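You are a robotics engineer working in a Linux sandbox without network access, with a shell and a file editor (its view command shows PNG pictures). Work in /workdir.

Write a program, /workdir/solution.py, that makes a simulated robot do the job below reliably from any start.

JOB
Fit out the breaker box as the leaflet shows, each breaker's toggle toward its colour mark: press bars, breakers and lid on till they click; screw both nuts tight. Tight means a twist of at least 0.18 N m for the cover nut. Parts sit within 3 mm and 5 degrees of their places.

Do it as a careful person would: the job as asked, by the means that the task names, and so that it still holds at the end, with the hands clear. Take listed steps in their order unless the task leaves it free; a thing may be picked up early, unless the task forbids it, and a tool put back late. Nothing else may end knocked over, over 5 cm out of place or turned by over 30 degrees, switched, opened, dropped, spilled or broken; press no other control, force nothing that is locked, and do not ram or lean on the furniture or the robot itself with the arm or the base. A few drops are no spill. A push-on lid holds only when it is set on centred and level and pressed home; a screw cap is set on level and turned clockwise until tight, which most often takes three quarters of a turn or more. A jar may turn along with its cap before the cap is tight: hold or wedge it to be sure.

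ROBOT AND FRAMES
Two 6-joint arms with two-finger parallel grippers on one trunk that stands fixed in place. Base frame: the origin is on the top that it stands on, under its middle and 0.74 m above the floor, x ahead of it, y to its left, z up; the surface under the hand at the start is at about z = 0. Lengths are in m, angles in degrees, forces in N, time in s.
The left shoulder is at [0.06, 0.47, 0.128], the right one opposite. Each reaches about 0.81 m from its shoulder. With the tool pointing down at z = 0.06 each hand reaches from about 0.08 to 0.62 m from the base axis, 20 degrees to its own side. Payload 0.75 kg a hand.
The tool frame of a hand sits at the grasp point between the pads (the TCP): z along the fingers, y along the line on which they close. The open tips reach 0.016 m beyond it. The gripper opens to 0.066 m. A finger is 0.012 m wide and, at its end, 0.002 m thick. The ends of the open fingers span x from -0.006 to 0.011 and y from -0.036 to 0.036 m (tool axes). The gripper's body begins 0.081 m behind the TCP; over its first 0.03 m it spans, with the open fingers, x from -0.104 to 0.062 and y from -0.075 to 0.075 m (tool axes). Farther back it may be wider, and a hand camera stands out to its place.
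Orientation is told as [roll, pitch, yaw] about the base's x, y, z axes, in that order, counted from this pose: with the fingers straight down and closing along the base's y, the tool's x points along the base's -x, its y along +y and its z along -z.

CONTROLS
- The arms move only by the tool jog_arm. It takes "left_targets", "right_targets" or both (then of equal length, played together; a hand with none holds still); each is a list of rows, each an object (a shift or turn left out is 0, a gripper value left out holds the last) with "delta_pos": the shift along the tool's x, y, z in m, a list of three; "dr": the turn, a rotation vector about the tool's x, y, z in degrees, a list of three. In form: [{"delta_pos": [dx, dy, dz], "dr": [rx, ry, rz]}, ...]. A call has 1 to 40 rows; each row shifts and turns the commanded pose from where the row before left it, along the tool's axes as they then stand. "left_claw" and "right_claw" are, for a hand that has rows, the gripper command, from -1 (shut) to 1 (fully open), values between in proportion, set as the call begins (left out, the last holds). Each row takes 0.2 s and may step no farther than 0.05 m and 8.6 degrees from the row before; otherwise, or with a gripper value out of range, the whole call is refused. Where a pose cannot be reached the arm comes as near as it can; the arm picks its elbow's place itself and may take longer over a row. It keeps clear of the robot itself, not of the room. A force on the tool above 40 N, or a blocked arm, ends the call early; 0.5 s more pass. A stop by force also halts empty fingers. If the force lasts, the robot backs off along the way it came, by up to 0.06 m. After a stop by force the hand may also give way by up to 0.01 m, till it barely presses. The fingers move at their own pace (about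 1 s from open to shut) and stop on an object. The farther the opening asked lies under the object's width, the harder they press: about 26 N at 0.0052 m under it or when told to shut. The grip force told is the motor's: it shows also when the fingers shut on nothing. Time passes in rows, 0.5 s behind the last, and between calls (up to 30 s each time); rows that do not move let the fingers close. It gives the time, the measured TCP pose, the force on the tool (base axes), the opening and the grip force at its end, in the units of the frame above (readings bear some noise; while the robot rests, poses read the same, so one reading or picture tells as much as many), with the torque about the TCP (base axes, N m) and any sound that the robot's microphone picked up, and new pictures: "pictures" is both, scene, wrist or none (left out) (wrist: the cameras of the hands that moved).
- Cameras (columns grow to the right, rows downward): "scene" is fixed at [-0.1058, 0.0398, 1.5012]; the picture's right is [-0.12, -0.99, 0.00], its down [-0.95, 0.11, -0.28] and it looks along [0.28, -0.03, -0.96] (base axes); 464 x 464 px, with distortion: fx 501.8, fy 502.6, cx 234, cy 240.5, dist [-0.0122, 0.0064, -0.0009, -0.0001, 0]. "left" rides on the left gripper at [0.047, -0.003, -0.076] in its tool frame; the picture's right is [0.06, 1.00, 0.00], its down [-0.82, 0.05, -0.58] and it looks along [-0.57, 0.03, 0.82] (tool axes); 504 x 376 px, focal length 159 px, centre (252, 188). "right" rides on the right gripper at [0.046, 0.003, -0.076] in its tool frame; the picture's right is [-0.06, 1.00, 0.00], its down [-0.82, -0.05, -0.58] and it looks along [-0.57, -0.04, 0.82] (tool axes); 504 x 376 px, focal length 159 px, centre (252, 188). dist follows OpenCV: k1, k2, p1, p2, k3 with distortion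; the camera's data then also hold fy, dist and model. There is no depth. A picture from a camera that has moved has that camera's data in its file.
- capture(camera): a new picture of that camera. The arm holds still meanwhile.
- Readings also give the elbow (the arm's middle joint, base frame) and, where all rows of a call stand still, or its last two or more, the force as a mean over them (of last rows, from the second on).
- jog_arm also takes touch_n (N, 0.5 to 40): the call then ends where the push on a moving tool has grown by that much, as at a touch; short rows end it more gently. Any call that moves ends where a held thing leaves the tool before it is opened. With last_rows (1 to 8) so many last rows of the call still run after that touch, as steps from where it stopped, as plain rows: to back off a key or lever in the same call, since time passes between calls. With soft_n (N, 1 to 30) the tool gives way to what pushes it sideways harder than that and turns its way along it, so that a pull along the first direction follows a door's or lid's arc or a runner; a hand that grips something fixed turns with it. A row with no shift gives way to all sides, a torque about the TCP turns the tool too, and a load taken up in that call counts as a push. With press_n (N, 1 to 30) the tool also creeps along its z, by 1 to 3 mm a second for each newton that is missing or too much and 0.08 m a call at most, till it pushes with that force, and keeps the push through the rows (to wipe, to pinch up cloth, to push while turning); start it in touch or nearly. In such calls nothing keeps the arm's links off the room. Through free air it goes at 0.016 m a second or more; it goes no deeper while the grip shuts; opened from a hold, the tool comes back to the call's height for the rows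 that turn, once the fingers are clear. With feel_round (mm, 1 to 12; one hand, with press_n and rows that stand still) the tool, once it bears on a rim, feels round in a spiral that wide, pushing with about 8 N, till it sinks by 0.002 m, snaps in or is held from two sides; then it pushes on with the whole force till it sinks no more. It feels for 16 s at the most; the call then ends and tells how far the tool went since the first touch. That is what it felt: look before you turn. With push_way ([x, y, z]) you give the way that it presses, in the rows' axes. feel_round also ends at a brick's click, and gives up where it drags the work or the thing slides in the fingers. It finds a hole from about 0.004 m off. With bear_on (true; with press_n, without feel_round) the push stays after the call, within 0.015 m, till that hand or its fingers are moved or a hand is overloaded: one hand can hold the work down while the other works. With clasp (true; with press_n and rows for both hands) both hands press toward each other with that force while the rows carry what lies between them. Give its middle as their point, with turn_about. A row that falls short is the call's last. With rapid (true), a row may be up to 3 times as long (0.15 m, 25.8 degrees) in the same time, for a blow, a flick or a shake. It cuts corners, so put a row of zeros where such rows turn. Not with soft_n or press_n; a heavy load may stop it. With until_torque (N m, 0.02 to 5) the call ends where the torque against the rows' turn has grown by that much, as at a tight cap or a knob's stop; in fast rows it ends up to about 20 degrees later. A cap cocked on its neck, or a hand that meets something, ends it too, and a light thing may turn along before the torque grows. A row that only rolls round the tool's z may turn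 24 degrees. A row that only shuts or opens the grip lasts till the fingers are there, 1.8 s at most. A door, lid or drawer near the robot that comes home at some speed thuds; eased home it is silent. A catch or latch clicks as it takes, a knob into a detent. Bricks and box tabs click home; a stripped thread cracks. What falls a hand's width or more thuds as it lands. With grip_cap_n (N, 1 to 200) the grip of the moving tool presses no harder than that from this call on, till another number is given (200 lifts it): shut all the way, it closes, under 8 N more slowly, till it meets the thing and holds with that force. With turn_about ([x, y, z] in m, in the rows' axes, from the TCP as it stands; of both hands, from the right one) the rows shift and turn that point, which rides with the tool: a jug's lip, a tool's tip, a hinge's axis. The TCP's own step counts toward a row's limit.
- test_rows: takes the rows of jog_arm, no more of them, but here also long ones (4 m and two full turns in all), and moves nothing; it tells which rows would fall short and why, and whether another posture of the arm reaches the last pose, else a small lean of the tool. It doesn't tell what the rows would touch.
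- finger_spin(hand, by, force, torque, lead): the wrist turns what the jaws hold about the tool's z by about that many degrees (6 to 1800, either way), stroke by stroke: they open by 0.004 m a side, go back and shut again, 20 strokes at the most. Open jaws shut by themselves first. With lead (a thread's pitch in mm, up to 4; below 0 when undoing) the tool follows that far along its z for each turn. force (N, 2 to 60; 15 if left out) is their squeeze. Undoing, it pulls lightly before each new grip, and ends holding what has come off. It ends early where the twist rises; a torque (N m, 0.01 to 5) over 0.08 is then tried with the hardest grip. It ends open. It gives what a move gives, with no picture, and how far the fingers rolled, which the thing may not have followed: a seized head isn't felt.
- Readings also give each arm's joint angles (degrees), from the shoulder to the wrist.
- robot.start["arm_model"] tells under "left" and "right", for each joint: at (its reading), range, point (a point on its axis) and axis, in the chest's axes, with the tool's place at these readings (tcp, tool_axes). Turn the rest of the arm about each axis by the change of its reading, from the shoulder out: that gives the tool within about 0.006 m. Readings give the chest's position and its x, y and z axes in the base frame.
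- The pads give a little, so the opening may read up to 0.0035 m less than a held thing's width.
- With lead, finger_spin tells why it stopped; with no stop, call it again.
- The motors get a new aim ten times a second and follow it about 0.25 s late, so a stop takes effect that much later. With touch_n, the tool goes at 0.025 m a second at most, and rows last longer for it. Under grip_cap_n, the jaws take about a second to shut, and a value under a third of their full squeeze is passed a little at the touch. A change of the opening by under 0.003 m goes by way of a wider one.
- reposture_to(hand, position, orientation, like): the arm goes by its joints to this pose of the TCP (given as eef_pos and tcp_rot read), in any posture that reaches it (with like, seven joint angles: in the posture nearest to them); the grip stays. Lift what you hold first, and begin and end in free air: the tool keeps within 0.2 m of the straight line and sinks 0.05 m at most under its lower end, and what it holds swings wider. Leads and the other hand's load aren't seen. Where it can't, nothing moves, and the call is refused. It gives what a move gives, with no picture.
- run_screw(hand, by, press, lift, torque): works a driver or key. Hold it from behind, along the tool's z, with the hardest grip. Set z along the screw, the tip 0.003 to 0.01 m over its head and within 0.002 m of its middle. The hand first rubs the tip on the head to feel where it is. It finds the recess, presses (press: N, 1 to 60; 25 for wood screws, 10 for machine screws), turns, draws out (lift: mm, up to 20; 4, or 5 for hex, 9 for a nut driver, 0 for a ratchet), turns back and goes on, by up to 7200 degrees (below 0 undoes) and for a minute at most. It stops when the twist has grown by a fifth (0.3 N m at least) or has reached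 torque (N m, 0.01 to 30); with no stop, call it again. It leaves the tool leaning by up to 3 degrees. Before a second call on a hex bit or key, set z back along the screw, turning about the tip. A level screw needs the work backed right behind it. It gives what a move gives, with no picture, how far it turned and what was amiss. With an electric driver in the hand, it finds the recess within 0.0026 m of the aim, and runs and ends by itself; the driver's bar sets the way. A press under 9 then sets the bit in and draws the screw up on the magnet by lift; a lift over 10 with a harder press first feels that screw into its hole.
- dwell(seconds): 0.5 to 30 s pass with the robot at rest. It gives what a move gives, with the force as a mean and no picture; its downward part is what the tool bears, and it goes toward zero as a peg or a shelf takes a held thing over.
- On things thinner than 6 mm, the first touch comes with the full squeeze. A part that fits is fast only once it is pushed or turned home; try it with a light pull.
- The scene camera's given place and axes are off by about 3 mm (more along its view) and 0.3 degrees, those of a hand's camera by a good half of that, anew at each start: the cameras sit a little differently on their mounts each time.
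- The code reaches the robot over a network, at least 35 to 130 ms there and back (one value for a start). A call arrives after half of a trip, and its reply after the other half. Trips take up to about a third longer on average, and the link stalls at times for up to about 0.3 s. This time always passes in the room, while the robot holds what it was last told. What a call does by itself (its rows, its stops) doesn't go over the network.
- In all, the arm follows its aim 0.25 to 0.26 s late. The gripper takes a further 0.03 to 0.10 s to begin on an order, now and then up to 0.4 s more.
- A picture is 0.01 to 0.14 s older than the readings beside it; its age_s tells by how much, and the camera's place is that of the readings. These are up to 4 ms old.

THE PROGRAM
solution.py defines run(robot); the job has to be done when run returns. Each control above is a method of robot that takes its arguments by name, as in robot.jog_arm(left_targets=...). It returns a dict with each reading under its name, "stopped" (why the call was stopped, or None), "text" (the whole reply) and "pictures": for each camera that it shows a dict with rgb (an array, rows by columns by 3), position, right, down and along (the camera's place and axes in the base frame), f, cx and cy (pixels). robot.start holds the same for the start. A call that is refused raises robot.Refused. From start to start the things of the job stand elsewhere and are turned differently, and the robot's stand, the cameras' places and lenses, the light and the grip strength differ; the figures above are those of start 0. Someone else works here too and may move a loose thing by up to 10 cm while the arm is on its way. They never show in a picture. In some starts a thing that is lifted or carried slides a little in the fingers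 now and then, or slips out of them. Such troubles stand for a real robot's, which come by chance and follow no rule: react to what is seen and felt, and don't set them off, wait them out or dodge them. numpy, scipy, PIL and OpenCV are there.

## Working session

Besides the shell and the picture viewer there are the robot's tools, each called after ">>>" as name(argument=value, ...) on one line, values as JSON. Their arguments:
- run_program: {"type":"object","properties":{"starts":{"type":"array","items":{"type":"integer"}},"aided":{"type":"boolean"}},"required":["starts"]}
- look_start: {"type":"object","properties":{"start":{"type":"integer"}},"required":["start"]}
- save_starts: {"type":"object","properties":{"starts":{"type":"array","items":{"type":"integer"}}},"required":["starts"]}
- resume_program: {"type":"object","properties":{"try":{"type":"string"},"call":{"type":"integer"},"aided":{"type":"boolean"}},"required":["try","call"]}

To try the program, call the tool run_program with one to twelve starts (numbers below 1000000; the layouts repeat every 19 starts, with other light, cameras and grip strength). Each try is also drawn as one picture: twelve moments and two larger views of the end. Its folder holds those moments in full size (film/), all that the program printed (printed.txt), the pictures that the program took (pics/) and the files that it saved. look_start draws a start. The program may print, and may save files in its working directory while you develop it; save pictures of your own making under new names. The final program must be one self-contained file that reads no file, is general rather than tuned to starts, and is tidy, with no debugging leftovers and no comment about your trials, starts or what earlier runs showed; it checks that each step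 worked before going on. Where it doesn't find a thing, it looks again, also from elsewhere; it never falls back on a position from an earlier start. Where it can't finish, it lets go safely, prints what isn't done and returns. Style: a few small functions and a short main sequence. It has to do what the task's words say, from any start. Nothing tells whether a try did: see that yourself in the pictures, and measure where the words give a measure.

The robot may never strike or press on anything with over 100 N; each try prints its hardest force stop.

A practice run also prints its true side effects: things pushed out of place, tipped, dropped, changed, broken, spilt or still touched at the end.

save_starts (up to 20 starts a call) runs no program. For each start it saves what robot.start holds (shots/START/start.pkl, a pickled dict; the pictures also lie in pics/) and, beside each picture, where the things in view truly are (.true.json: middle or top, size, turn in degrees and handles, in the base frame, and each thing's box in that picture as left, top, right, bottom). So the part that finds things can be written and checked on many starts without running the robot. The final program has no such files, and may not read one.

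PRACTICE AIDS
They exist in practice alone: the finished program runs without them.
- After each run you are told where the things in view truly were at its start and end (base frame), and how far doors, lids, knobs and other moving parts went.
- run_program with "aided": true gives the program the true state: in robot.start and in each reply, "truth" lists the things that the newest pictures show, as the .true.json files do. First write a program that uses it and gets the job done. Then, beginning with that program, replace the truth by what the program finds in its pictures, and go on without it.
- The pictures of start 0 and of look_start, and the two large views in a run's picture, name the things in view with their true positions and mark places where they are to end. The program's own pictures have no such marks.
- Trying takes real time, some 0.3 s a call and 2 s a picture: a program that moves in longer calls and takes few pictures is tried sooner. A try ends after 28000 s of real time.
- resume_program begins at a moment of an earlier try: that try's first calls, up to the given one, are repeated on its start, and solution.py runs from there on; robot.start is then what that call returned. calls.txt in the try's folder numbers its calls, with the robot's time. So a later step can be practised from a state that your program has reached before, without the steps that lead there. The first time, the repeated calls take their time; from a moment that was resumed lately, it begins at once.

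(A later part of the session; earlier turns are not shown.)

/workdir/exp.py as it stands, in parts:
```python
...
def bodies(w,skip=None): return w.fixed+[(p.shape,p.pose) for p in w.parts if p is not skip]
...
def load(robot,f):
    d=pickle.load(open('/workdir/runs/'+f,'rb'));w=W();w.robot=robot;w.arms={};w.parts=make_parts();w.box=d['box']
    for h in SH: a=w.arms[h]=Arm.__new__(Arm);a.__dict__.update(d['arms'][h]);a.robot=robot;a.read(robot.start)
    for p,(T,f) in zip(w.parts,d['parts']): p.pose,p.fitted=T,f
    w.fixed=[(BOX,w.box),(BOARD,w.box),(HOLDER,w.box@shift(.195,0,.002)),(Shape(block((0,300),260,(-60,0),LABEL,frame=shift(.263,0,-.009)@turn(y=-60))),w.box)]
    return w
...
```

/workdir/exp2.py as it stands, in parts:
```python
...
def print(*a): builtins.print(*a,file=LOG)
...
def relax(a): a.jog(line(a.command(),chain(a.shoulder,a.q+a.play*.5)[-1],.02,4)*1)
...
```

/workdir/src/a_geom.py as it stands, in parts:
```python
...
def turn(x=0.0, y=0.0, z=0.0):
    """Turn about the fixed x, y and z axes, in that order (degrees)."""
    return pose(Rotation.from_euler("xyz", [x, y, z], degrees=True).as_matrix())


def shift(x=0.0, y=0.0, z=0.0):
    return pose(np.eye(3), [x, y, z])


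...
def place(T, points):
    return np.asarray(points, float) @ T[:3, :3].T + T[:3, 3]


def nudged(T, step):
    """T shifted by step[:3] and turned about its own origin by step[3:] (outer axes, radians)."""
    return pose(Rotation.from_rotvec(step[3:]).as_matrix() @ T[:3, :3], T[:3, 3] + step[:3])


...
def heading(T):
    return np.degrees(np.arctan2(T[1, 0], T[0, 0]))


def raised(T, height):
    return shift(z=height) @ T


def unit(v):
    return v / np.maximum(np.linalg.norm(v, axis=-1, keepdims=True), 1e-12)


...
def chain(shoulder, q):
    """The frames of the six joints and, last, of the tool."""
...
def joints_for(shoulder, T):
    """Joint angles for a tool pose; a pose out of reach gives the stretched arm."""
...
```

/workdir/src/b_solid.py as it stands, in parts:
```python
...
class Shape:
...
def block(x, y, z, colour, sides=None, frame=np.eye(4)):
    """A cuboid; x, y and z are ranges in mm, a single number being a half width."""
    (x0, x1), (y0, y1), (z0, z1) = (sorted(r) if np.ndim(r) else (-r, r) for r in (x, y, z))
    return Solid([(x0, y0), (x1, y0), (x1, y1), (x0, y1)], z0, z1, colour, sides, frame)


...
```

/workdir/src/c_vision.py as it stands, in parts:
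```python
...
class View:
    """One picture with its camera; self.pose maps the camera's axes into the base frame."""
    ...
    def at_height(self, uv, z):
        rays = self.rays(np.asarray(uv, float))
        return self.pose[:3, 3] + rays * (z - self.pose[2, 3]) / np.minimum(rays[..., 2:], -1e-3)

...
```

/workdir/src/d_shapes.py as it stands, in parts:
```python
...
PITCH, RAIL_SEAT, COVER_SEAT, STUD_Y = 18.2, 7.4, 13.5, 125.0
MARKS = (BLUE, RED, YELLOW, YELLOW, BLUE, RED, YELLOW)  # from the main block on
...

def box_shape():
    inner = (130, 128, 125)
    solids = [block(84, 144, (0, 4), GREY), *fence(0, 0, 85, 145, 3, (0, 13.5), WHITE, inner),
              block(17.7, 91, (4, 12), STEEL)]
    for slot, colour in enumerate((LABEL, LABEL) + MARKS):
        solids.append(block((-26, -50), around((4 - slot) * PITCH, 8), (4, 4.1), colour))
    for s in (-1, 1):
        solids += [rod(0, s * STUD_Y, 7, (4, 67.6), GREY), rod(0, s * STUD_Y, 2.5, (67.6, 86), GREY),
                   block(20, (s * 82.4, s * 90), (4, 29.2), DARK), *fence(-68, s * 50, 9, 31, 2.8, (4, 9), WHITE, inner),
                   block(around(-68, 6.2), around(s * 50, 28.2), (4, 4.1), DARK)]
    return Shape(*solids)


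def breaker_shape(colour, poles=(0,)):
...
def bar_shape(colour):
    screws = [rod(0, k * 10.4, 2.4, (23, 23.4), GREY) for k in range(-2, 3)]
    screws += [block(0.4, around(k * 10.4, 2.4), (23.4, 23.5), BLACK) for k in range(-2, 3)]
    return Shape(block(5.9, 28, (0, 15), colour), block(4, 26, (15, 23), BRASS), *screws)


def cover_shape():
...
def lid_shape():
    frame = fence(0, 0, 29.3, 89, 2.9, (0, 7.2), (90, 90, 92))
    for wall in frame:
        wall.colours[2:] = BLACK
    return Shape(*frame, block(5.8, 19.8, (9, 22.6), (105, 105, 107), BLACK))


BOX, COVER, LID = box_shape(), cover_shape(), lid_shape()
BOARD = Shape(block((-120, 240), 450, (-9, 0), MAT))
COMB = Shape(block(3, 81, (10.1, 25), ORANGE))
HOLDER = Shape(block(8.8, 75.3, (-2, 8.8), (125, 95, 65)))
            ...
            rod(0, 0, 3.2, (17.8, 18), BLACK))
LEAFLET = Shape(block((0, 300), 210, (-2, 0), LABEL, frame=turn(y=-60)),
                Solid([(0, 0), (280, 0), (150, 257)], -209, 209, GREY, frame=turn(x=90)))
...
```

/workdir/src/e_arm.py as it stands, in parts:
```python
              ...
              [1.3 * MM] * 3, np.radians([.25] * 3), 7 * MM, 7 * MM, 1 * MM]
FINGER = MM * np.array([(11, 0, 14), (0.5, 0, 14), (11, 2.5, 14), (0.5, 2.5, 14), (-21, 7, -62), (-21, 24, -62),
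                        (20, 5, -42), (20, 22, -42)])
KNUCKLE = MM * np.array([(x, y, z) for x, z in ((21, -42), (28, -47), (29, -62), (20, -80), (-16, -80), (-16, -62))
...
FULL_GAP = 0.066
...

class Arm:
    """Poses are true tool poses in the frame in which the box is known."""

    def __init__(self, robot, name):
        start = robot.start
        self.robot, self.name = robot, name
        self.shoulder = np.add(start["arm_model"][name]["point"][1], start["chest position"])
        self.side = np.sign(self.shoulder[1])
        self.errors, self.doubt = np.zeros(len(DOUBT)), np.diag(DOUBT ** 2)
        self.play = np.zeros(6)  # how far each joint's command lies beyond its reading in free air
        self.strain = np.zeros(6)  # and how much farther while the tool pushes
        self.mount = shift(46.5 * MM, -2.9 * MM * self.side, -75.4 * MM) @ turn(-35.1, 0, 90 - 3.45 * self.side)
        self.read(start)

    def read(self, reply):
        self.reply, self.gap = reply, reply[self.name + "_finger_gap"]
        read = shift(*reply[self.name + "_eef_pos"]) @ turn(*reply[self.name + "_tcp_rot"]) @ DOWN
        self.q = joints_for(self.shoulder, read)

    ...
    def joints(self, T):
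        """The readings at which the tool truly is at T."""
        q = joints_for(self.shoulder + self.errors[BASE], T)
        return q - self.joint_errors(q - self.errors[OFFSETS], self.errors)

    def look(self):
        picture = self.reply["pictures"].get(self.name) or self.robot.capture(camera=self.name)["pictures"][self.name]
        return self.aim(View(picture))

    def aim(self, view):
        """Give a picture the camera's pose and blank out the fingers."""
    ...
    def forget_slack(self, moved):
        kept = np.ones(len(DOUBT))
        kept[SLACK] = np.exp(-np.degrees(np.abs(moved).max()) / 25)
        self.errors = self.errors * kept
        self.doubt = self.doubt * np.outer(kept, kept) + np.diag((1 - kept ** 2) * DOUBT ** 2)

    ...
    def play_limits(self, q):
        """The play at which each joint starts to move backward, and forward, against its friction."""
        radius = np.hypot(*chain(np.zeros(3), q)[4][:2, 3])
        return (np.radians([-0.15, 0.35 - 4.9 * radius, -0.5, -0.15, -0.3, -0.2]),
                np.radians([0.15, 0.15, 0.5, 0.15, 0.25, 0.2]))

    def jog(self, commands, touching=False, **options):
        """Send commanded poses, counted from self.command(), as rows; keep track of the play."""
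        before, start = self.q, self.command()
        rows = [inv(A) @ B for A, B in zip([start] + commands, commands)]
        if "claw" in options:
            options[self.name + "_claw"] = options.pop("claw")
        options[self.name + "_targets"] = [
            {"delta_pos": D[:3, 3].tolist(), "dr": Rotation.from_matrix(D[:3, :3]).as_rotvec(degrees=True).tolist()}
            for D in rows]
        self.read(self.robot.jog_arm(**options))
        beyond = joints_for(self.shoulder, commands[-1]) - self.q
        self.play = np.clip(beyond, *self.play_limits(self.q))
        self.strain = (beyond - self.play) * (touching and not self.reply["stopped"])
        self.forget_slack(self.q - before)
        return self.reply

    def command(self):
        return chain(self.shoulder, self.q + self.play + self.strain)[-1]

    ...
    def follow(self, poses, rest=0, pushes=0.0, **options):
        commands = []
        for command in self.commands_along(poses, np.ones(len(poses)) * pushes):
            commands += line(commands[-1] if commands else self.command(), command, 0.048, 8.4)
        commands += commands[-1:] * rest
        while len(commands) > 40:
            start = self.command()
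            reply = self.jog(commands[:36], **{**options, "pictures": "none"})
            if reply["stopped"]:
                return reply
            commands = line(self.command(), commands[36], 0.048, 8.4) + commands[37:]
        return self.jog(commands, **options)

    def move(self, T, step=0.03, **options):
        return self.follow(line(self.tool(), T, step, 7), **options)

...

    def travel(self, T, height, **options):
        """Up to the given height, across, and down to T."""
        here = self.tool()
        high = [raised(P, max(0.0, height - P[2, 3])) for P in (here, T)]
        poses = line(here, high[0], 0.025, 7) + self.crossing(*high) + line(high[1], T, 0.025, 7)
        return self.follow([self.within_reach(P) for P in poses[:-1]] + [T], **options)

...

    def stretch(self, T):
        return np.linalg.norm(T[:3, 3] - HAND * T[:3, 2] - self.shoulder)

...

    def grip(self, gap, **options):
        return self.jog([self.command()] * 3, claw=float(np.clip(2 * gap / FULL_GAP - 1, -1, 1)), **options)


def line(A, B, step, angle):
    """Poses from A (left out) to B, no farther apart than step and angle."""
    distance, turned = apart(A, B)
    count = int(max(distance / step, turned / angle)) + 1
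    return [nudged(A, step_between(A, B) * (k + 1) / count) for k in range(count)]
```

```bash
cd /workdir
ls runs; grep -h "box " runs/013_start*/log.txt | awk '{print $2}' | sort -n | awk '{a[NR]=$1} END{print "box scores",a[1],a[int(NR*.05)],a[int(NR*.25)],a[int(NR*.5)],a[int(NR*.9)]}'; grep -h -E "plan|fit |held|peck|box |seated" runs/013_start3/log.txt | cut -c1-130 | sed -n 5,70p; grep -h -o "stopped.*" runs/01*/log.txt | cut -c1-200 | sort | uniq -c | sort -rn | head -12; python3 - <<'E'
exec(open('t26.py').read().split("if __name__")[0])
s=pickle.load(open('shots/0/start.pkl','rb'));v=View(s['pictures']['scene']);print(v.at_height([241,349],.0), list(s))
for i in range(19):
    s=pickle.load(open(f'shots/{i}/start.pkl','rb'));print(np.round(s['left_eef_pos'],2),np.round(s['right_eef_pos'],2),end=';')
E
```

```text
002_start17
003_start11
004_start0
005_start0
006_start0
007_start0
008_start2
009_start2
010_start0
011_start0
011_start1
011_start2
011_start3
012_start0
012_start1
012_start2
012_start3
012_start4
012_start5
013_start0
013_start1
013_start2
013_start3
013_start4
013_start5
014_start0
014_start1
014_start2
014_start3
014_start4
014_start5
015_start0
015_start1
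015_start12
015_start13
015_start17
015_start18
015_start2
015_start3
015_start4
015_start5
015_start7
015_start9
box scores 0.00 0.01 0.27 0.60 0.68
   box 0.63 n1272 [-6.3  5.   0.9] [ 2.2  0.4 -2.1]
   box 0.65 n950 [ 2.8 -0.6 -0.7] [-0.  -0.3 -0.1]
   box 0.63 n976 [-0.   1.4  1.3] [0.1 0.  0.1]
   box 0.71 n1141 [ 0.3  0.2 -0.4] [-0.2 -0.  -0.2]
earth terminal bar plan right cost 1.8 lean -10 width 0.012 yaw 90
   fit 0.43 n213 [ 0.1 -0.8 -0.3] [-0.2 -0.4  0.3]
   held 0.35 n189 [ 0.1 -1.1  0.3] [ 0.3 -0.5  0.3]
   box 0.58 n667 [-0.1 -0.6 -0.8] [-0.1 -0.1  0. ]
   held 0.34 n188 [0.  0.2 0.1] [-0.5  0.1  0. ]
   box 0.56 n633 [ 0.2 -0.2 -0.1] [ 0. -0.  0.]
   held 0.32 n186 [0.  0.1 0. ] [-0.2  0.   0. ]
    peck 0 0 [ 0.2 -0.4  4.8] [ 0. -0. -0.] -> [-0.5 -0.6  1.2] [ 0.1 -0.  -0. ] [-2. -4.  1.]
   box 0.57 n917 [-0.3 -0.6 -0.3] [-0.1  0.  -0. ]
   seated 0.49 [ 0.  -0.3  0.1] [-0.1  0.3  0.1]
neutral terminal bar plan left cost 1.5 lean 0 width 0.012 yaw -90
   fit 0.52 n221 [-0.2 -0.2 -0.2] [0.  0.9 0. ]
   held 0.26 n199 [-1.2  0.8  0.1] [-1.  -0.4 -0. ]
   box 0.61 n730 [-0.5 -0.3 -0.9] [-0.  -0.1  0. ]
   held 0.31 n196 [-0.1  0.1 -0.1] [ 0.   0.1 -0.1]
   box 0.59 n671 [-0.   0.1 -0.3] [ 0. -0. -0.]
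   held 0.33 n194 [-0.1  0.1 -0.1] [-0.   0.1 -0.1]
    peck 0 1 [0.  0.4 7. ] [0.1 0.  0.1] -> [-0.1  0.5  1. ] [0.1 0.  0.1] [ 2. -4.  4.]
   box 0.58 n938 [-0.1  0.2 -0.1] [0.1 0.  0. ]
   seated 0.49 [-0.3 -0.3 -0.1] [0.4 0.5 0.1]
breaker box cover plan left cost 0.1 lean 0 width 0.0524 yaw -90
   fit 0.85 n1097 [ 0.1 -0.7  0.5] [-0.2 -0.1 -0.1]
   held 0.80 n1284 [ 1.  -0.3 -0.3] [ 0.1 -0.   0. ]
   box 0.34 n447 [-0.5  0.1  0.2] [ 0.   0.1 -0.1]
   held 0.76 n1273 [ 0. -0.  0.] [-0.   0.1 -0. ]
   box 0.13 n376 [ 0.3 -0.4  0.8] [-0.2 -0.1  0. ]
   held 0.75 n1280 [-0.  0.  0.] [-0.  0. -0.]
    peck 0 1 [ 0.7  0.2 18.5] [ 0.3 -0.2  0. ] -> [-0.8  0.4 14.2] [ 0.1  0.2 -0.1] [-1. -1. -1.]
   box 0.10 n282 [-0.2  0.  -0.1] [ 0.  0. -0.]
   seated 0.78 [0.1 0.  0.5] [0.1 0.  0. ]
cover nut plan left cost 3.6 lean 0 width 0.025 yaw 0
   fit 0.00 n74 [ 0.  0. -0.] [-0.  0. -0.]
   held 0.00 n22 [-0.  0. -0.] [-0. -0.  0.]
   box 0.29 n111 [-0.2 -0.4  0.2] [-0.1 -0.  -0.1]
   held 0.22 n22 [-0.2 -0.1 -0.1] [ 0. -0.  0.]
   box 0.29 n106 [-0.1  0.  -0. ] [ 0.  0. -0.]
   held 0.19 n23 [0. 0. 0.] [ 0. -0. -0.]
    peck 0 0 [ 0.1 -0.7 17.6] [-0.6  0.  -0.2] -> [-1.1  1.1 14.8] [-0.   0.1  0.2] [ 3. -1. 13.]
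   box 0.29 n105 [-0.2  0.2 -0.2] [ 0.  0. -0.]
   held 0.16 n23 [-0.  0. -0.] [-0. -0. -0.]
    peck 1 1 [ 0.5 -0.1 19.4] [-0.  -0.2 -0.2] -> [ 1.1 -1.6 14.6] [-0.2 -0.2  0.1] [ 2. -2. 15.]
   box 0.32 n92 [-0.4 -0.1 -0. ] [-0.   0.  -0.1]
   held 0.23 n20 [0.6 0.1 0.2] [-0.   0.1 -0. ]
    peck 2 1 [ 0.5  0.3 17.1] [ 0.1  0.2 -0.1] -> [ 1.  -0.9 15.1] [-0.3 -0.1 -0. ] [-0.  2. 13.]
    peck 3 1 [-0.7 -0.4 18.3] [-0.   0.2 -0.1] -> [-0.7 -0.5 14.8] [-0.3 -0.1 -0.1] [ 2. -0. 16.]
    peck 4 1 [-0.3  1.1 16.1] [0.1 0.3 0.1] -> [ 0.5  0.8 14.8] [-0.2 -0.   0.1] [ 2. -2. 15.]
    peck 5 1 [-0.2 -1.4 18. ] [-0.3  0.1 -0.2] -> [-0.5 -1.2 14.9] [-0.2  0.2 -0.2] [ 2. -2. 16.]
    peck 6 0 [ 1.4  0.4 17.9] [-0.3 -0.1 -0.1] -> [ 1.2  1.7 14.8] [-0.  -0.2  0. ] [ 2.  0. 13.]
    peck 7 0 [-0.4 -1.4 18.1] [ 0.1 -0.2  0.1] -> [-1.  -0.1 14.7] [ 0.1 -0.2  0.1] [ 2. -2. 17.]
    peck 8 1 [ 0.5 -1.3 18.9] [-0.  -0.1 -0.4] -> [ 1.2 -2.  14.8] [-0.2 -0.  -0.2] [ 0. -0. 13.]
    peck 9 0 [-2.7  1.3 18.1] [ 0.1 -0.  -0.1] -> [-0.7  1.8 14.4] [-0.2  0.2 -0.2] [ 0. -2. 10.]
   box 0.15 n114 [0.2 0.  0. ] [ 0. -0.  0.]
   seated 0.08 [ 0.8  2.  -0. ] [-0.4  0.2 -0. ]
cover nut plan right cost 3.6 lean 0 width 0.025 yaw 0
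   fit 0.44 n63 [ 0.3 -6.3 -0.1] [ 1.8  0.1 -0. ]
   held 0.50 n75 [-1.2 -1.  -0.1] [-0.7 -1.3 -0. ]
   box 0.19 n100 [1.  0.1 0.5] [ 0.  -0.1 -0.1]
   held 0.45 n75 [-0.  -0.   0.1] [-0.1  0.1 -0. ]
   box 0.18 n94 [1.  0.3 0.7] [ 0.1 -0.1 -0.1]
   held 0.45 n74 [-0.   0.1  0. ] [-0.1  0.  -0. ]
    peck 0 1 [-0.1  0.2 15.8] [0.1 0.3 0.3] -> [ 1.1  0.  14.8] [ 0.3 -0.  -0.1] [ 2.  2. 13.]
   box 0.17 n91 [0.8 0.3 0.5] [ 0.1 -0.1 -0. ]
      4 stopped stopped in row 9 (right hand): the force on the tool passed its limit at 40 N (the readings are from after the stop); the commanded pose is now the measured one
      1 stopped: the jaws are shut, and hold nothing {'stopped': 'the jaws are shut, and hold nothing', 'clock': 273.0} [{'name': 'cover nut', 'centre': [0.491, 0.272, 0.019], 'size': [0.026, 0.026, 0.02], 'y
      1 stopped: the grip shut on nothing {'stopped': 'the grip shut on nothing', 'clock': 402.4, 'fingers rolled': 90.0, 'strokes': 2} [{'name': 'cover nut', 'centre': [0.493, 0.266, 0.019], 'size': [0.026, 
      1 stopped: the grip shut on nothing {'stopped': 'the grip shut on nothing', 'clock': 307.6, 'head pan, tilt': [1.5, 57.2], 'fingers rolled': 61.0, 'strokes': 2} [{'name': 'cover nut', 'centre': [0.264, 
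      1 stopped: the arm has no room for the strokes {'stopped': 'the arm has no room for the strokes', 'clock': 506.7, 'fingers rolled': 283.0, 'strokes': 5} [{'name': 'cover nut', 'centre': [0.265, 0.2, 0.0
      1 stopped: the arm has no room for the strokes {'stopped': 'the arm has no room for the strokes', 'clock': 380.7, 'head pan, tilt': [1.5, 57.2], 'fingers rolled': 96.0, 'strokes': 5} [{'name': 'cover nu
      1 stopped: the arm has no room for the strokes {'stopped': 'the arm has no room for the strokes', 'clock': 370.6, 'fingers rolled': 269.0, 'strokes': 5} [{'name': 'cover nut', 'centre': [0.315, 0.05, 0.
      1 stopped: the arm has no room for the strokes {'stopped': 'the arm has no room for the strokes', 'clock': 254.5, 'fingers rolled': 272.0, 'strokes': 7} [{'name': 'cover nut', 'centre': [0.314, 0.05, 0.
      1 stopped': 'the twist at the wrist rose to the torque asked for', 'clock': 854.8, 'stops so far': 1, 'fingers rolled': 139.0, 'strokes': 4} (array([ 0., -1.,  4.]), [0.08, 0.1], 100.0, 0)
      1 stopped': 'the grip shut on nothing', 'clock': 589.6, 'fingers rolled': 150.0, 'strokes': 2} (array([ 5., 23.,  9.]), [0.084, 0.106], 132.0, 4)
      1 stopped': 'the grip shut on nothing', 'clock': 510.4, 'stops so far': 1, 'fingers rolled': 584.0, 'strokes': 5} (array([-1., -2.,  4.]), [0.08, 0.1], 106.0, 0)
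      1 stopped': 'the grip shut on nothing', 'clock': 471.6, 'fingers rolled': 859.0, 'strokes': 6} (array([-2., 11., 10.]), [0.085, 0.107], 124.0, 4)
[0.   0.01 0.  ] ['stopped', 'text', 'clock', 'left_eef_pos', 'left_tcp_rot', 'left_ft_force', 'left_torque', 'left_finger_gap', 'left_gripper_force', 'left_joint angles', 'left_elbow', 'right_eef_pos', 'right_tcp_rot', 'right_ft_force', 'right_torque', 'right_finger_gap', 'right_gripper_force', 'right_joint angles', 'right_elbow', 'chest position', 'chest axes', 'pictures', 'arm_model']
[0.4  0.47 0.24] [ 0.3  -0.36  0.25];[0.4  0.47 0.2 ] [ 0.27 -0.23  0.31];[0.34 0.1  0.22] [ 0.37 -0.2   0.22];[0.35 0.07 0.22] [ 0.32 -0.15  0.22];[0.31 0.17 0.26] [ 0.33 -0.13  0.22];[0.34 0.09 0.22] [ 0.29 -0.21  0.31];[0.32 0.14 0.26] [ 0.4  -0.47  0.25];[0.34 0.08 0.22] [ 0.35 -0.23  0.22];[0.31 0.17 0.25] [ 0.33 -0.14  0.22];[ 0.29 -0.    0.22] [ 0.28 -0.31  0.35];[0.34 0.09 0.26] [ 0.35 -0.24  0.26];[0.34 0.09 0.22] [ 0.33 -0.26  0.28];[0.29 0.01 0.22] [ 0.3  -0.29  0.28];[0.34 0.11 0.22] [ 0.35 -0.23  0.22];[0.35 0.06 0.22] [ 0.28 -0.22  0.31];[0.34 0.08 0.22] [ 0.3  -0.19  0.28];[0.4  0.47 0.25] [ 0.41 -0.39  0.26];[0.37 0.2  0.22] [ 0.27 -0.09  0.27];[0.34 0.11 0.22] [ 0.36 -0.21  0.22];
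```

```bash
cd /workdir && grep -h -E "nut|spin|peck|twist|at \[" runs/014_start*/log.txt | cut -c1-260 | tail -42
```

```text
    spin [ 1.2  0.2 -1. ] [  -0.2    0.4 -147.6] 149.96222967968205 [0.19, 0.11, -0.01] 0.037 {'clock': 198.2, 'fingers rolled': 444.0, 'strokes': 8} (array([ 0.,  1., 10.]), [0.086, 0.106], -164.0, 0)
    spin [ 0.5  0.9 -0.2] [  -0.4    0.8 -144.9] 147.29858132110897 [0.14, 0.1, -0.04] 0.0392 {'clock': 258.5, 'fingers rolled': 310.0, 'strokes': 6} (array([-1.,  1.,  9.]), [0.085, 0.105], -93.0, 0)
    spin [-0.4  1.1 -1.9] [   0.3    0.9 -148.6] 150.5874902876073 [0.01, -0.11, 0.03] 0.0252 {'stopped': 'the arm has no room for the strokes', 'clock': 314.9, 'fingers rolled': 401.0, 'strokes': 6} (array([-1.,  1.,  8.]), [0.084, 0.104], -126.0, 0)
    spin [ 0.5  1.3 -0.8] [  -0.1   -0.3 -147.9] 150.26596266191137 [-0.11, -0.13, -0.02] 0.0573 {'clock': 389.4, 'fingers rolled': 438.0, 'strokes': 7} (array([0., 1., 7.]), [0.083, 0.103], 173.0, 0)
    spin [11.6 -4.2  9.9] [   0.6   -2.  -168.6] 171.74718735988122 [0.02, -0.03, -0.03] 0.0 {'stopped': 'the grip shut on nothing', 'clock': 471.6, 'fingers rolled': 859.0, 'strokes': 6} (array([-2., 11., 10.]), [0.085, 0.107], 124.0, 4)
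    twist test
cover nut plan right cost 4.3 lean 0 width 0.025 yaw 30
   at [-0.6  0.7 -0.9] [ 0.   0.1 -0.5]
    peck [ 0.8 -0.5  0.5] [-0.2 -0.   0.1] [0. 1. 3.]
   nut 0.46 [-0.1 -0.9 -0.8] [ 0.  -0.1  0. ] (array([ 1., -1.,  8.]), [0.084, 0.105], -90.0, 4)
   at [ 0.  -0.5  0.1] [ 0.2 -0.  -0.2] [46.83  5.82 17.22  0.72 64.85  0.92]
    spin [2.1 4.3 5.7] [-0.5  0.1 30. ] -28.54993284176516 [0.14, -0.1, 0.02] 0.0 {'stopped': 'the grip shut on nothing', 'clock': 589.6, 'fingers rolled': 150.0, 'strokes': 2} (array([ 5., 23.,  9.]), [0.084, 0.106], 132.0, 4)
   at [-0.5 -1.  -0.1] [-0.1 -0.2 -0.3]
    peck [-0.5 -0.6  1.2] [-0.   0.1 -0.1] [-5. -8. -0.]
   at [ 1.   1.  -0.4] [ 0.5 -0.6  0.1]
    peck [0.9 1.3 3.9] [ 0.3 -0.2  0. ] [0. 1. 6.]
    peck [0.1 0.4 2.8] [ 0.1 -0.1  0. ] [2. 2. 2.]
   at [-0.9  0.  -1.9] [-0.   0.  -0.2]
    peck 0 1 [-0.5 -0.2 19.8] [ 0.   0.1 -0.4] -> [ 0.2 -0.9 15.1] [-0.4 -0.  -0. ] [ 0. -1.  1.]
cover nut plan left cost 4.3 lean 0 width 0.025 yaw 30
   at [-0.5 -0.3 -0.4] [0.1 0.3 0.2]
    peck [ 0.2 -0.   2. ] [-0.  -0.2  0.1] [ 1. -1.  4.]
   nut 0.55 [ 0.1 -1.1 -0.4] [ 0.1 -0.   0. ] (array([ 0.,  0., 10.]), [0.086, 0.106], -89.0, 0)
   at [ 0.1  0.1 -1.3] [-0.1 -0.1 -0.3] [-53.42   1.08  24.24   0.81  63.6   -1.68]
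    spin [ 1.9  0.8 -3.1] [   2.2   -1.7 -149.3] 146.49920336696061 [-0.04, 0.07, -0.03] 0.0654 {'clock': 185.0, 'stops so far': 1, 'fingers rolled': 458.0, 'strokes': 4} (array([ 0., -1., 10.]), [0.086, 0.106], -180.0, 0)
    spin [ 1.3 -1.8  2.2] [   3.2   -1.7 -158.5] 154.85848620265074 [0.16, 0.04, 0.04] 0.0658 {'clock': 271.0, 'stops so far': 1, 'fingers rolled': 289.0, 'strokes': 4} (array([ 1., -1.,  9.]), [0.085, 0.105], -154.0, 0)
    spin [-2.4  0.7 -1.1] [   2.9   -1.  -165.3] 161.42897993077898 [0.0, -0.01, 0.0] 0.0586 {'clock': 335.3, 'stops so far': 1, 'fingers rolled': 720.0, 'strokes': 5} (array([-1., -1.,  7.]), [0.083, 0.103], -151.0, 0)
    spin [-2.3 -1.6  6.2] [  1.8  -1.4 -92. ] 87.66353948151568 [0.01, -0.1, -0.04] 0.066 {'clock': 399.2, 'stops so far': 1, 'fingers rolled': 284.0, 'strokes': 4} (array([1., 0., 6.]), [0.082, 0.102], -120.0, 0)
    spin [12.   4.7 16.2] [  3.7  -2.3 -95.8] 92.44416382104414 [0.11, 0.04, 0.01] 0.0 {'stopped': 'the grip shut on nothing', 'clock': 510.4, 'stops so far': 1, 'fingers rolled': 584.0, 'strokes': 5} (array([-1., -2.,  4.]), [0.08, 0.1], 106.0, 0)
    twist test
cover nut plan left cost 6.0 lean 0 width 0.025 yaw 60
   at [-0.1  0.6 -2.1] [-0.   0.  -0.2]
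    peck [ 0.7 -0.9  0.8] [-0.3 -0.1 -0.2] [  4. -12.   1.]
   nut 0.58 [-0.5  0.2  0.1] [-0.1  0.1 -0. ] (array([-1.,  0., 10.]), [0.086, 0.106], -91.0, 0)
   at [-0.8 -0.8 -2.5] [-0.7  0.4  0.2] [ 63.64  25.25 -10.05  -0.45  77.08  -3.45]
    spin [-0.3  3.6 -1.6] [   0.9    0.6 -149.1] 146.23669445819226 [0.21, -0.14, 0.04] 0.0232 {'stopped': 'the arm has no room for the strokes', 'clock': 621.4, 'stops so far': 1, 'fingers rolled': 258.0, 'strokes': 6} (array([-1., -2., 10.]), [0.086, 0.106],
    spin [ 2.4 -1.6  3.8] [  -1.1   -1.4 -155.9] 152.3370427860697 [-0.14, 0.14, -0.01] 0.0394 {'clock': 691.1, 'stops so far': 1, 'fingers rolled': 520.0, 'strokes': 8} (array([ 1., -1.,  9.]), [0.085, 0.105], -137.0, 0)
    spin [-0.3 -2.5  2.4] [  -1.5   -2.  -158.9] 155.56604343954572 [0.17, -0.05, 0.01] 0.0595 {'clock': 759.4, 'stops so far': 1, 'fingers rolled': 696.0, 'strokes': 6} (array([-1., -2.,  7.]), [0.083, 0.103], -116.0, 0)
    spin [ 0.2 -1.5  2.2] [  -1.8   -1.8 -161.1] 157.60418759676134 [0.21, -0.02, 0.0] 0.0366 {'clock': 822.0, 'stops so far': 1, 'fingers rolled': 758.0, 'strokes': 6} (array([-1., -2.,  5.]), [0.081, 0.101], -154.0, 0)
    spin [ 0.  -0.8  0.4] [ -1.6  -0.  -75.1] 71.61730661932407 [-0.03, -0.03, 0.0] 0.0391 {'stopped': 'the twist at the wrist rose to the torque asked for', 'clock': 854.8, 'stops so far': 1, 'fingers rolled': 139.0, 'strokes': 4} (array([ 0., -1.,  4.]), [0.
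   at [ 1.1 -0.8 -2.6] [-0.4 -0.  -0.1]
    peck [ 0.6 -0.3  0.7] [ 0.2  0.  -0.4] [1. 2. 4.]
```

```bash
cd /workdir && mkdir -p old && cp -r src old/src_v1 && python3 - <<'E'
import re
p='src/e_arm.py';s=open(p).read()
s=s.replace('''FINGER = MM * np.array([(11, 0, 14), (0.5, 0, 14), (11, 2.5, 14), (0.5, 2.5, 14), (-21, 7, -62), (-21, 24, -62),
                        (20, 5, -42), (20, 22, -42)])''','''FINGER = MM * np.array([(11, 0, 14), (0.5, 0, 14), (11, 2.5, 14), (0.5, 2.5, 14), (-21, 7, -62), (-21, 24, -62),
                        (20, 5, -42), (20, 22, -42)])''')
s=s.replace('''class Arm:
    """Poses are true tool poses in the frame in which the box is known."""

    def __init__(self, robot, name):
        start = robot.start
        self.robot, self.name = robot, name
''','''class Mishap(Exception):
    """Something did not go as it should."""


class Arm:
    """Poses are true tool poses in the frame in which the box is known."""

    def __init__(self, robot, name, sounds):
        start = robot.start
        self.robot, self.name, self.sounds = robot, name, sounds
        self.load, self.hold, self.width = None, None, 0.0  # the thing held, its pose in the tool's frame, its width
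''')
s=s.replace('''        self.reply, self.gap = reply, reply[self.name + "_finger_gap"]
        read =''','''        self.reply, self.gap = reply, reply[self.name + "_finger_gap"]
        self.sounds.append(reply.get("heard") or "")
        read =''')
s=s.replace('''        picture = self.reply["pictures"].get(self.name) or self.robot.capture(camera=self.name)["pictures"][self.name]
        return self.aim(View(picture))
''','''        self.read(self.robot.capture(camera=self.name))
        return self.aim(View(self.reply["pictures"][self.name]))
''')
s=s.replace('''    def jog(self, commands, touching=False, **options):
        """Send commanded poses, counted from self.command(), as rows; keep track of the play."""
        before, start = self.q, self.command()
        rows = [inv(A) @ B for A, B in zip([start] + commands, commands)]
        if "claw" in options:
            options[self.name + "_claw"] = options.pop("claw")
        options[self.name + "_targets"] = [
            {"delta_pos": D[:3, 3].tolist(), "dr": Rotation.from_matrix(D[:3, :3]).as_rotvec(degrees=True).tolist()}
            for D in rows]
        self.read(self.robot.jog_arm(**options))
        beyond = joints_for(self.shoulder, commands[-1]) - self.q
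        self.play = np.clip(beyond, *self.play_limits(self.q))
        self.strain = (beyond - self.play) * (touching and not self.reply["stopped"])
        self.forget_slack(self.q - before)
        return self.reply
''','''    def jog(self, commands, touching=False, gap=None, **options):
        """Send commanded poses as rows and keep track of the play; only a touching move may be stopped."""
        before, rows = self.q, [inv(A) @ B for A, B in zip([self.command()] + commands, commands)]
        if gap is not None:
            options[self.name + "_claw"] = float(np.clip(2 * gap / FULL_GAP - 1, -1, 1))
        options[self.name + "_targets"] = [
            {"delta_pos": D[:3, 3].round(7).tolist(),
             "dr": Rotation.from_matrix(D[:3, :3]).as_rotvec(degrees=True).round(5).tolist()} for D in rows]
        self.read(self.robot.jog_arm(**options))
        stopped, beyond = self.reply["stopped"], joints_for(self.shoulder, commands[-1]) - self.q
        self.play = np.clip(beyond, *self.play_limits(self.q)) * (not stopped)
        self.strain = (beyond - self.play) * (touching and not stopped)
        self.forget_slack(self.q - before)
        if self.load and abs(self.gap + MM - self.width) > 3.5 * MM:
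            raise Mishap(f"the {self.load.kind.name} is no longer held as it was")
        if stopped and not touching:
            raise Mishap(stopped)
        return stopped
''')
a=s.index('        while len(commands) > 40:');b=s.index('    def move(')
s=s[:a]+'''        while len(commands) > 40:
            self.jog(commands[:36], **options)
            commands = line(self.command(), commands[36], 0.048, 8.4) + commands[37:]
        return self.jog(commands, **options)

'''+s[b:]
a=s.index('    def travel(');b=s.index('    def stretch(')
s=s[:a]+'''    def relax(self):
        """Stop pushing, without leaving the place."""
        self.jog(line(self.command(), chain(self.shoulder, self.q + self.play / 2)[-1], 0.02, 4))

    def roll(self, angle, step, **options):
        """Turn the wrist alone; positive is clockwise from above."""
        turns = np.linspace(0, angle, int(abs(angle) / step) + 2)[1:]
        return self.jog([self.command() @ turn(z=a) for a in turns], **options)

    def grip(self, gap, force=200):
        self.jog([self.command()] * 3, gap=gap, grip_cap_n=force)

    def carrying(self, T):
        """The tool's pose at which the thing held is at T."""
        return T @ inv(self.hold)

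    def crossing(self, A, B):
        """A way from A to B round the shoulder, on which the wrist rolls the way that its range allows."""
        ends = []
        for P in (A, B):
            (x, y, z), q = P[:3, 3] - self.shoulder, np.degrees(self.joints(P))
            lean = unit(np.cross(-UP, P[:3, 2])) * np.arccos(np.clip(-P[2, 2], -1, 1))
            yaw = heading(nudged(P, np.r_[0, 0, 0, -lean]) @ inv(DOWN))
            ends.append(np.r_[np.hypot(x, y), np.arctan2(y, x), z, lean, yaw + 360 * np.round((q[0] - q[5] - yaw) / 360)])
        change = ends[1] - ends[0]
        length = np.linalg.norm(change[:3] * [1, (ends[0][0] + ends[1][0]) / 2, 1])
        count = int(max(length / 0.03, np.hypot(np.degrees(np.linalg.norm(change[3:6])), change[6]) / 7)) + 1
        return [nudged(turn(z=yaw) @ DOWN, np.r_[self.shoulder + [r * np.cos(a), r * np.sin(a), z], lean])
                for r, a, z, *lean, yaw in np.linspace(*ends, count + 1)]

'''+s[b:]
a=s.index('    def grip(self, gap, **options):');b=s.index('def line(')
s=s[:a].rstrip()+'\n\n\n'+s[b:]
open(p,'w').write(s)

p='src/d_shapes.py';s=open(p).read()
s=s.replace('BOARD = Shape(block((-120, 240), 450, (-9, 0), MAT))','''BOARD = Shape(block((-120, 240), 450, (-9, 0), MAT))
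TABLE_TOP = Shape(block(900, 900, (-50, 0), WOOD))''')
s=s.replace('''def box_shape():''','''def box_shape():''')
open(p,'w').write(s)
E
cat > src/f_plan.py <<'E'


# ---------------------------------------------------------------- room for the hand

def cloud(x, y, z, spacing):
    """Points on the faces of a cuboid given by ranges in mm."""
    axes = [np.linspace(a, b, int(np.ceil((b - a) / spacing)) + 1) for a, b in (x, y, z)]
    grid = np.stack(np.meshgrid(*axes), -1).reshape(-1, 3)
    return MM * grid[((grid == grid.min(0)) | (grid == grid.max(0))).any(1)]


FINGER_POINTS = np.concatenate([cloud((-1 - 20 * k, 10 + 13 * k), (5 * k, 2.5 + 20 * k), (16 - 66 * k,) * 2, 6 + 10 * k)
                                for k in (0, 0.06, 0.12, 0.2, 0.3, 0.42, 0.55, 0.7, 0.85, 1, 1.2)])
HAND_POINTS = np.concatenate([cloud((-22, 26), (-75, 75), (-100, -81), 15), cloud((-104, -30), (-24, 24), (-135, -98), 15),
                              cloud((36, 62), (-12, 12), (-90, -70), 12), cloud((-25, 28), (-32, 32), (-230, -100), 25)])
ELBOW_POINTS = 0.05 * np.r_[np.eye(3), -np.eye(3)]


def hand_points(*gaps):
    fingers = np.concatenate([FINGER_POINTS + [0, gap / 2, 0] for gap in gaps])
    return np.concatenate([fingers, fingers * [1, -1, 1], HAND_POINTS])


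def arm_points(arm, T, points):
    """The tool's points and the elbow, with the tool at T."""
    return np.r_[place(T, points), chain(arm.shoulder, arm.joints(T))[2][:3, 3] + ELBOW_POINTS]


def clearance(points, bodies, enough=0.02):
    """How near the points come to one of the bodies."""
    least, middle = enough, points.mean(0)
    radius = np.linalg.norm(points - middle, axis=1).max() + enough
    for shape, T in bodies:
        back = inv(T)
        centre = place(back, middle)
        if np.linalg.norm(centre - np.clip(centre, shape.low, shape.high)) < radius:
            local = place(back, points)
            local = local[np.all((local > shape.low - enough) & (local < shape.high + enough), 1)]
            if len(local):
                least = min(least, np.maximum.reduceat(local @ shape.normals.T - shape.offsets, shape.firsts, 1).min())
    return least


def awkwardness(arm, T):
    """0 for a pose that is easy for the arm, infinite for one out of reach."""
    stretch = arm.stretch(T)
    if stretch > 0.595:
        return np.inf
    q = arm.joints(T)
    if (q < JOINT_RANGE[0] + 0.1).any() or (q > JOINT_RANGE[1] - 0.1).any() or q[4] < 0.3 or abs(q[3]) > 1.6:
        return np.inf
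    return (max(0.0, stretch - 0.55) / 0.03) ** 2 + (max(0.0, abs(q[5]) - 2.4) / 0.4) ** 2


def stance_cost(arm, T, points, bodies, rise):
    """The cost of standing at T among the bodies, and of rising from there."""
    cost = awkwardness(arm, T)
    if cost < np.inf:
        cost += 0.3 * awkwardness(arm, raised(T, rise))
    if cost < np.inf:
        room = clearance(arm_points(arm, T, points), bodies)
        cost += np.inf if room < 0.5 * MM else (4 * MM / room) ** 2
    return cost


# ---------------------------------------------------------------- kinds of parts, and the leaflet's steps

PAD = MM * np.array([4.5, 0.0, 11.0])  # between the pads, just behind the fingertips, in the tool's frame
CORNER = MM * np.array([9.0, 0.0, 16.0])  # the corner of the shut fingertips that presses


class Grip:
    """The tool's pose in a part's frame; sizes in mm, low being the height of the lowest fingertip."""

    def __init__(self, low, yaw, lean, aside, width, spare, cost):
        height = low + 5 * np.cos(np.radians(lean)) + 5.5 * abs(np.sin(np.radians(lean)))
        self.tool = turn(z=yaw) @ shift(aside * MM, 0, height * MM) @ turn(y=lean) @ DOWN @ shift(*-PAD)
        self.width, self.opening = width * MM, min(FULL_GAP, (width + 2 * spare) * MM)
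        self.cost = cost + (lean / 25) ** 2 + 0.1 * abs(aside)
        self.taking, self.leaving = hand_points(self.opening, self.width), hand_points(self.width + 5 * MM, self.width)


def grips(low, width, spare, yaws=(90,), asides=(0,), cost=0.0):
    return [Grip(low, yaw, lean, aside, width, spare, cost) for yaw in yaws for lean in range(-50, 51, 5) for aside in asides]


class Kind:
    """turns are the yaws that leave a part the same; fallen tips it on its side; button is where it is pressed (mm)."""

    def __init__(self, name, shape, holds, turns=(0, 180), fallen=None, button=None):
        self.name, self.shape, self.turns, self.fallen, self.button = name, shape, turns, fallen, button
        self.points = cloud(*np.c_[shape.low, shape.high] / MM, 15)
        self.grips = [g for g in holds if clearance(place(g.tool, hand_points(g.opening)), [(shape, np.eye(4))]) > 3 * MM]


BAR_GRIPS = grips(8.5, 12, 6) + grips(4, 56, 5, (0,), (-3, 0, 3), 2.0)
NOSE_GRIPS = grips(48, 45, 8, (90, -90), (-2, 0, 2))
BARS = [Kind(name + " bar", bar_shape(colour), BAR_GRIPS, fallen=turn(y=90), button=(0, 0, 23.4))
        for name, colour in (("earth", (30, 80, 28)), ("neutral", (32, 52, 105)))]
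BREAKERS = {colour: Kind(name + " breaker", breaker_shape(colour), NOSE_GRIPS, (0,), turn(x=90), (6, 0, 65.5))
            for name, colour in (("yellow", YELLOW), ("red", RED), ("blue", BLUE))}
MAIN = Kind("main block", breaker_shape(WHITE, (-9.1, 9.1)), NOSE_GRIPS, (0,), turn(x=90), (6, 0, 65.5))
COMB = Kind("comb", comb_shape(), grips(13, 6, 6))
COVER = Kind("cover", cover_shape(), grips(60, 52.4, 7))
NUT = Kind("nut", nut_shape(), grips(4, 25, 8), range(0, 360, 30), turn(x=90))
LID = Kind("lid", lid_shape(), grips(10.5, 12, 6), button=(0, 0, 22.6))
KINDS = [COVER, COMB, *BREAKERS.values(), MAIN, LID, *BARS, NUT]  # the plainest first
LOOK_ALIKES = [BARS, list(BREAKERS.values())]
NUT_RUN = 6.5  # from where a nut comes to rest on its stud down to the cover


class Step:
    """A part's seat in the box and the height over it at which the part first meets the box, in mm.

    To spare its neighbour, a part on the rail comes down in a lane beside its seat and is set on a little aside."""

    def __init__(self, kind, seat, rim, lane=0.0, aside=0.0):
        self.kind, self.seat = kind, shift(*MM * np.array(seat))
        self.rim, self.lane, self.aside = rim * MM, lane * MM, aside * MM


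STEPS = [Step(BARS[0], (-68, 50, 4), 5), Step(BARS[1], (-68, -50, 4), 5),
         Step(MAIN, (0, 3.5 * PITCH, RAIL_SEAT), 4.6, -3, -1.2),
         *(Step(BREAKERS[mark], (0, (2 - k) * PITCH, RAIL_SEAT), 4.6, -3, -1.2) for k, mark in enumerate(MARKS[:-1])),
         Step(BREAKERS[MARKS[-1]], (0, -4 * PITCH, RAIL_SEAT), 21.8, -3),
         Step(COMB, (40, 0, RAIL_SEAT + 33.6), 10),
         Step(COVER, (0, 0, COVER_SEAT), 18.4),
         *(Step(NUT, (0, y, COVER_SEAT + 57.6 + NUT_RUN), 8.4) for y in (STUD_Y, -STUD_Y)),
         Step(LID, (0, 0, COVER_SEAT + 65.4), 7.2)]


class Thing:
    """A part that has been found; step tells where it has been put in, if anywhere."""

    def __init__(self, kind, T):
        self.kind, self.pose, self.step, self.clicked = kind, T, None, False
E
python3 - <<'E'
p='/workdir/src/d_shapes.py';s=open(p).read()
a=s.index('BOX, COVER, LID =');b=s.index('LEAFLET =')
s=s[:a]+'''def comb_shape():
    return Shape(block(3, 81, (10.1, 25), ORANGE))


def nut_shape():
    return Shape(rod(0, 0, 12.4, (0, 17.8), (55, 55, 55)), rod(0, 0, 5.3, (17.8, 17.9), (200, 150, 55)),
                 rod(0, 0, 3.2, (17.8, 18), BLACK))


BOX = box_shape()
BOARD = Shape(block((-120, 240), 450, (-9, 0), MAT))
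TABLE_TOP = Shape(block(900, 900, (-50, 0), WOOD))
HOLDER = Shape(block(8.8, 75.3, (0, 10.8), (125, 95, 65)))
'''+s[b:]
open(p,'w').write(s)
E
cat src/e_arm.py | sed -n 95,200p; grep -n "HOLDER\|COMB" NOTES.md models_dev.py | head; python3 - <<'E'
import json
for t in json.load(open('/workdir/shots/0/pics/000_scene.true.json'))['things']:
    if 'amp' not in t['name']: print(t['name'],t['centre'],t['size'],t['foot_top_z'])
E
```

```text
    def play_limits(self, q):
        """The play at which each joint starts to move backward, and forward, against its friction."""
        radius = np.hypot(*chain(np.zeros(3), q)[4][:2, 3])
        return (np.radians([-0.15, 0.35 - 4.9 * radius, -0.5, -0.15, -0.3, -0.2]),
                np.radians([0.15, 0.15, 0.5, 0.15, 0.25, 0.2]))

    def jog(self, commands, touching=False, gap=None, **options):
        """Send commanded poses as rows and keep track of the play; only a touching move may be stopped."""
        before, rows = self.q, [inv(A) @ B for A, B in zip([self.command()] + commands, commands)]
        if gap is not None:
            options[self.name + "_claw"] = float(np.clip(2 * gap / FULL_GAP - 1, -1, 1))
        options[self.name + "_targets"] = [
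            {"delta_pos": D[:3, 3].round(7).tolist(),
             "dr": Rotation.from_matrix(D[:3, :3]).as_rotvec(degrees=True).round(5).tolist()} for D in rows]
        self.read(self.robot.jog_arm(**options))
        stopped, beyond = self.reply["stopped"], joints_for(self.shoulder, commands[-1]) - self.q
        self.play = np.clip(beyond, *self.play_limits(self.q)) * (not stopped)
        self.strain = (beyond - self.play) * (touching and not stopped)
        self.forget_slack(self.q - before)
        if self.load and abs(self.gap + MM - self.width) > 3.5 * MM:
            raise Mishap(f"the {self.load.kind.name} is no longer held as it was")
        if stopped and not touching:
            raise Mishap(stopped)
        return stopped

    def command(self):
        return chain(self.shoulder, self.q + self.play + self.strain)[-1]

    def commands_along(self, poses, pushes):
        """Commanded poses that take the tool through these poses while it pushes down with these forces."""
        q, play, commands = self.q, self.play, []
        for T, push in zip(poses, pushes):
            goal = self.joints(T)
            backward, forward = self.play_limits(goal)
            share = np.clip(np.abs(goal - q) / np.radians(0.1), 0, 1)
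            q, play = goal, play + share * (np.where(goal > q, forward, backward) - play)
            commands.append(chain(self.shoulder, q + play - push * GIVE * jacobian(self.shoulder, q)[2])[-1])
        return commands

    def follow(self, poses, rest=0, pushes=0.0, **options):
        commands = []
        for command in self.commands_along(poses, np.ones(len(poses)) * pushes):
            commands += line(commands[-1] if commands else self.command(), command, 0.048, 8.4)
        commands += commands[-1:] * rest
        while len(commands) > 40:
            self.jog(commands[:36], **options)
            commands = line(self.command(), commands[36], 0.048, 8.4) + commands[37:]
        return self.jog(commands, **options)

    def move(self, T, step=0.03, **options):
        return self.follow(line(self.tool(), T, step, 7), **options)

    def settle(self, T, within=0.5 * MM, tries=6, tilt=0.6):
        """Creep up on T until the readings say that the tool is there; its height matters least."""
        tolerance = np.r_[within, within, 2 * MM, np.radians([tilt] * 3)]
        for _ in range(tries):
            error = step_between(self.tool(), T) / tolerance
            if np.abs(error).max() < 1:
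                return True
            rates = jacobian(self.shoulder, self.q) / tolerance[:, None]
            steps = np.linalg.solve(rates.T @ rates + np.eye(6) / np.radians(0.3) ** 2, rates.T @ error)
            self.follow([nudged(self.tool(), rates @ steps * tolerance)] if np.abs(error).max() < 3 else [T])
        return False

    def relax(self):
        """Stop pushing, without leaving the place."""
        self.jog(line(self.command(), chain(self.shoulder, self.q + self.play / 2)[-1], 0.02, 4))

    def roll(self, angle, step, **options):
        """Turn the wrist alone; positive is clockwise from above."""
        turns = np.linspace(0, angle, int(abs(angle) / step) + 2)[1:]
        return self.jog([self.command() @ turn(z=a) for a in turns], **options)

    def grip(self, gap, force=200):
        self.jog([self.command()] * 3, gap=gap, grip_cap_n=force)

    def carrying(self, T):
        """The tool's pose at which the thing held is at T."""
        return T @ inv(self.hold)

    def crossing(self, A, B):
        """A way from A to B round the shoulder, on which the wrist rolls the way that its range allows."""
        ends = []
        for P in (A, B):
            (x, y, z), q = P[:3, 3] - self.shoulder, np.degrees(self.joints(P))
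            lean = unit(np.cross(-UP, P[:3, 2])) * np.arccos(np.clip(-P[2, 2], -1, 1))
            yaw = heading(nudged(P, np.r_[0, 0, 0, -lean]) @ inv(DOWN))
            ends.append(np.r_[np.hypot(x, y), np.arctan2(y, x), z, lean, yaw + 360 * np.round((q[0] - q[5] - yaw) / 360)])
        change = ends[1] - ends[0]
        length = np.linalg.norm(change[:3] * [1, (ends[0][0] + ends[1][0]) / 2, 1])
        count = int(max(length / 0.03, np.hypot(np.degrees(np.linalg.norm(change[3:6])), change[6]) / 7)) + 1
        return [nudged(turn(z=yaw) @ DOWN, np.r_[self.shoulder + [r * np.cos(a), r * np.sin(a), z], lean])
                for r, a, z, *lean, yaw in np.linspace(*ends, count + 1)]

    def stretch(self, T):
        return np.linalg.norm(T[:3, 3] - HAND * T[:3, 2] - self.shoulder)

    def within_reach(self, T, limit=0.59):
        """T, leant away from the shoulder as far as it takes to reach it."""
        axis = unit(np.cross(T[:3, 2], T[:3, 3] - self.shoulder))
        for _ in range(45):
            if self.stretch(T) <= limit:
                break
            T = nudged(T, np.r_[0, 0, 0, np.radians(1) * axis])
        return T
busbar comb [0.46, -0.025, 0.024] [0.162, 0.006, 0.025] [0.011, 0.036]
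breaker box cover [0.341, 0.36, 0.045] [0.29, 0.17, 0.072] [0.009, 0.082]
earth terminal bar [0.416, -0.047, 0.021] [0.056, 0.012, 0.024] [0.009, 0.033]
neutral terminal bar [0.405, 0.057, 0.021] [0.056, 0.012, 0.024] [0.009, 0.033]
main breaker block [0.459, -0.467, 0.043] [0.036, 0.09, 0.074] [0.0, 0.086]
cover nut [0.485, -0.225, 0.019] [0.026, 0.026, 0.02] [0.009, 0.029]
cover nut [0.169, -0.26, 0.019] [0.026, 0.026, 0.02] [0.009, 0.029]
window lid [0.384, 0.186, 0.021] [0.178, 0.059, 0.023] [0.009, 0.032]
breaker box back [0.265, -0.025, 0.052] [0.29, 0.17, 0.086] [0.009, 0.095]
```

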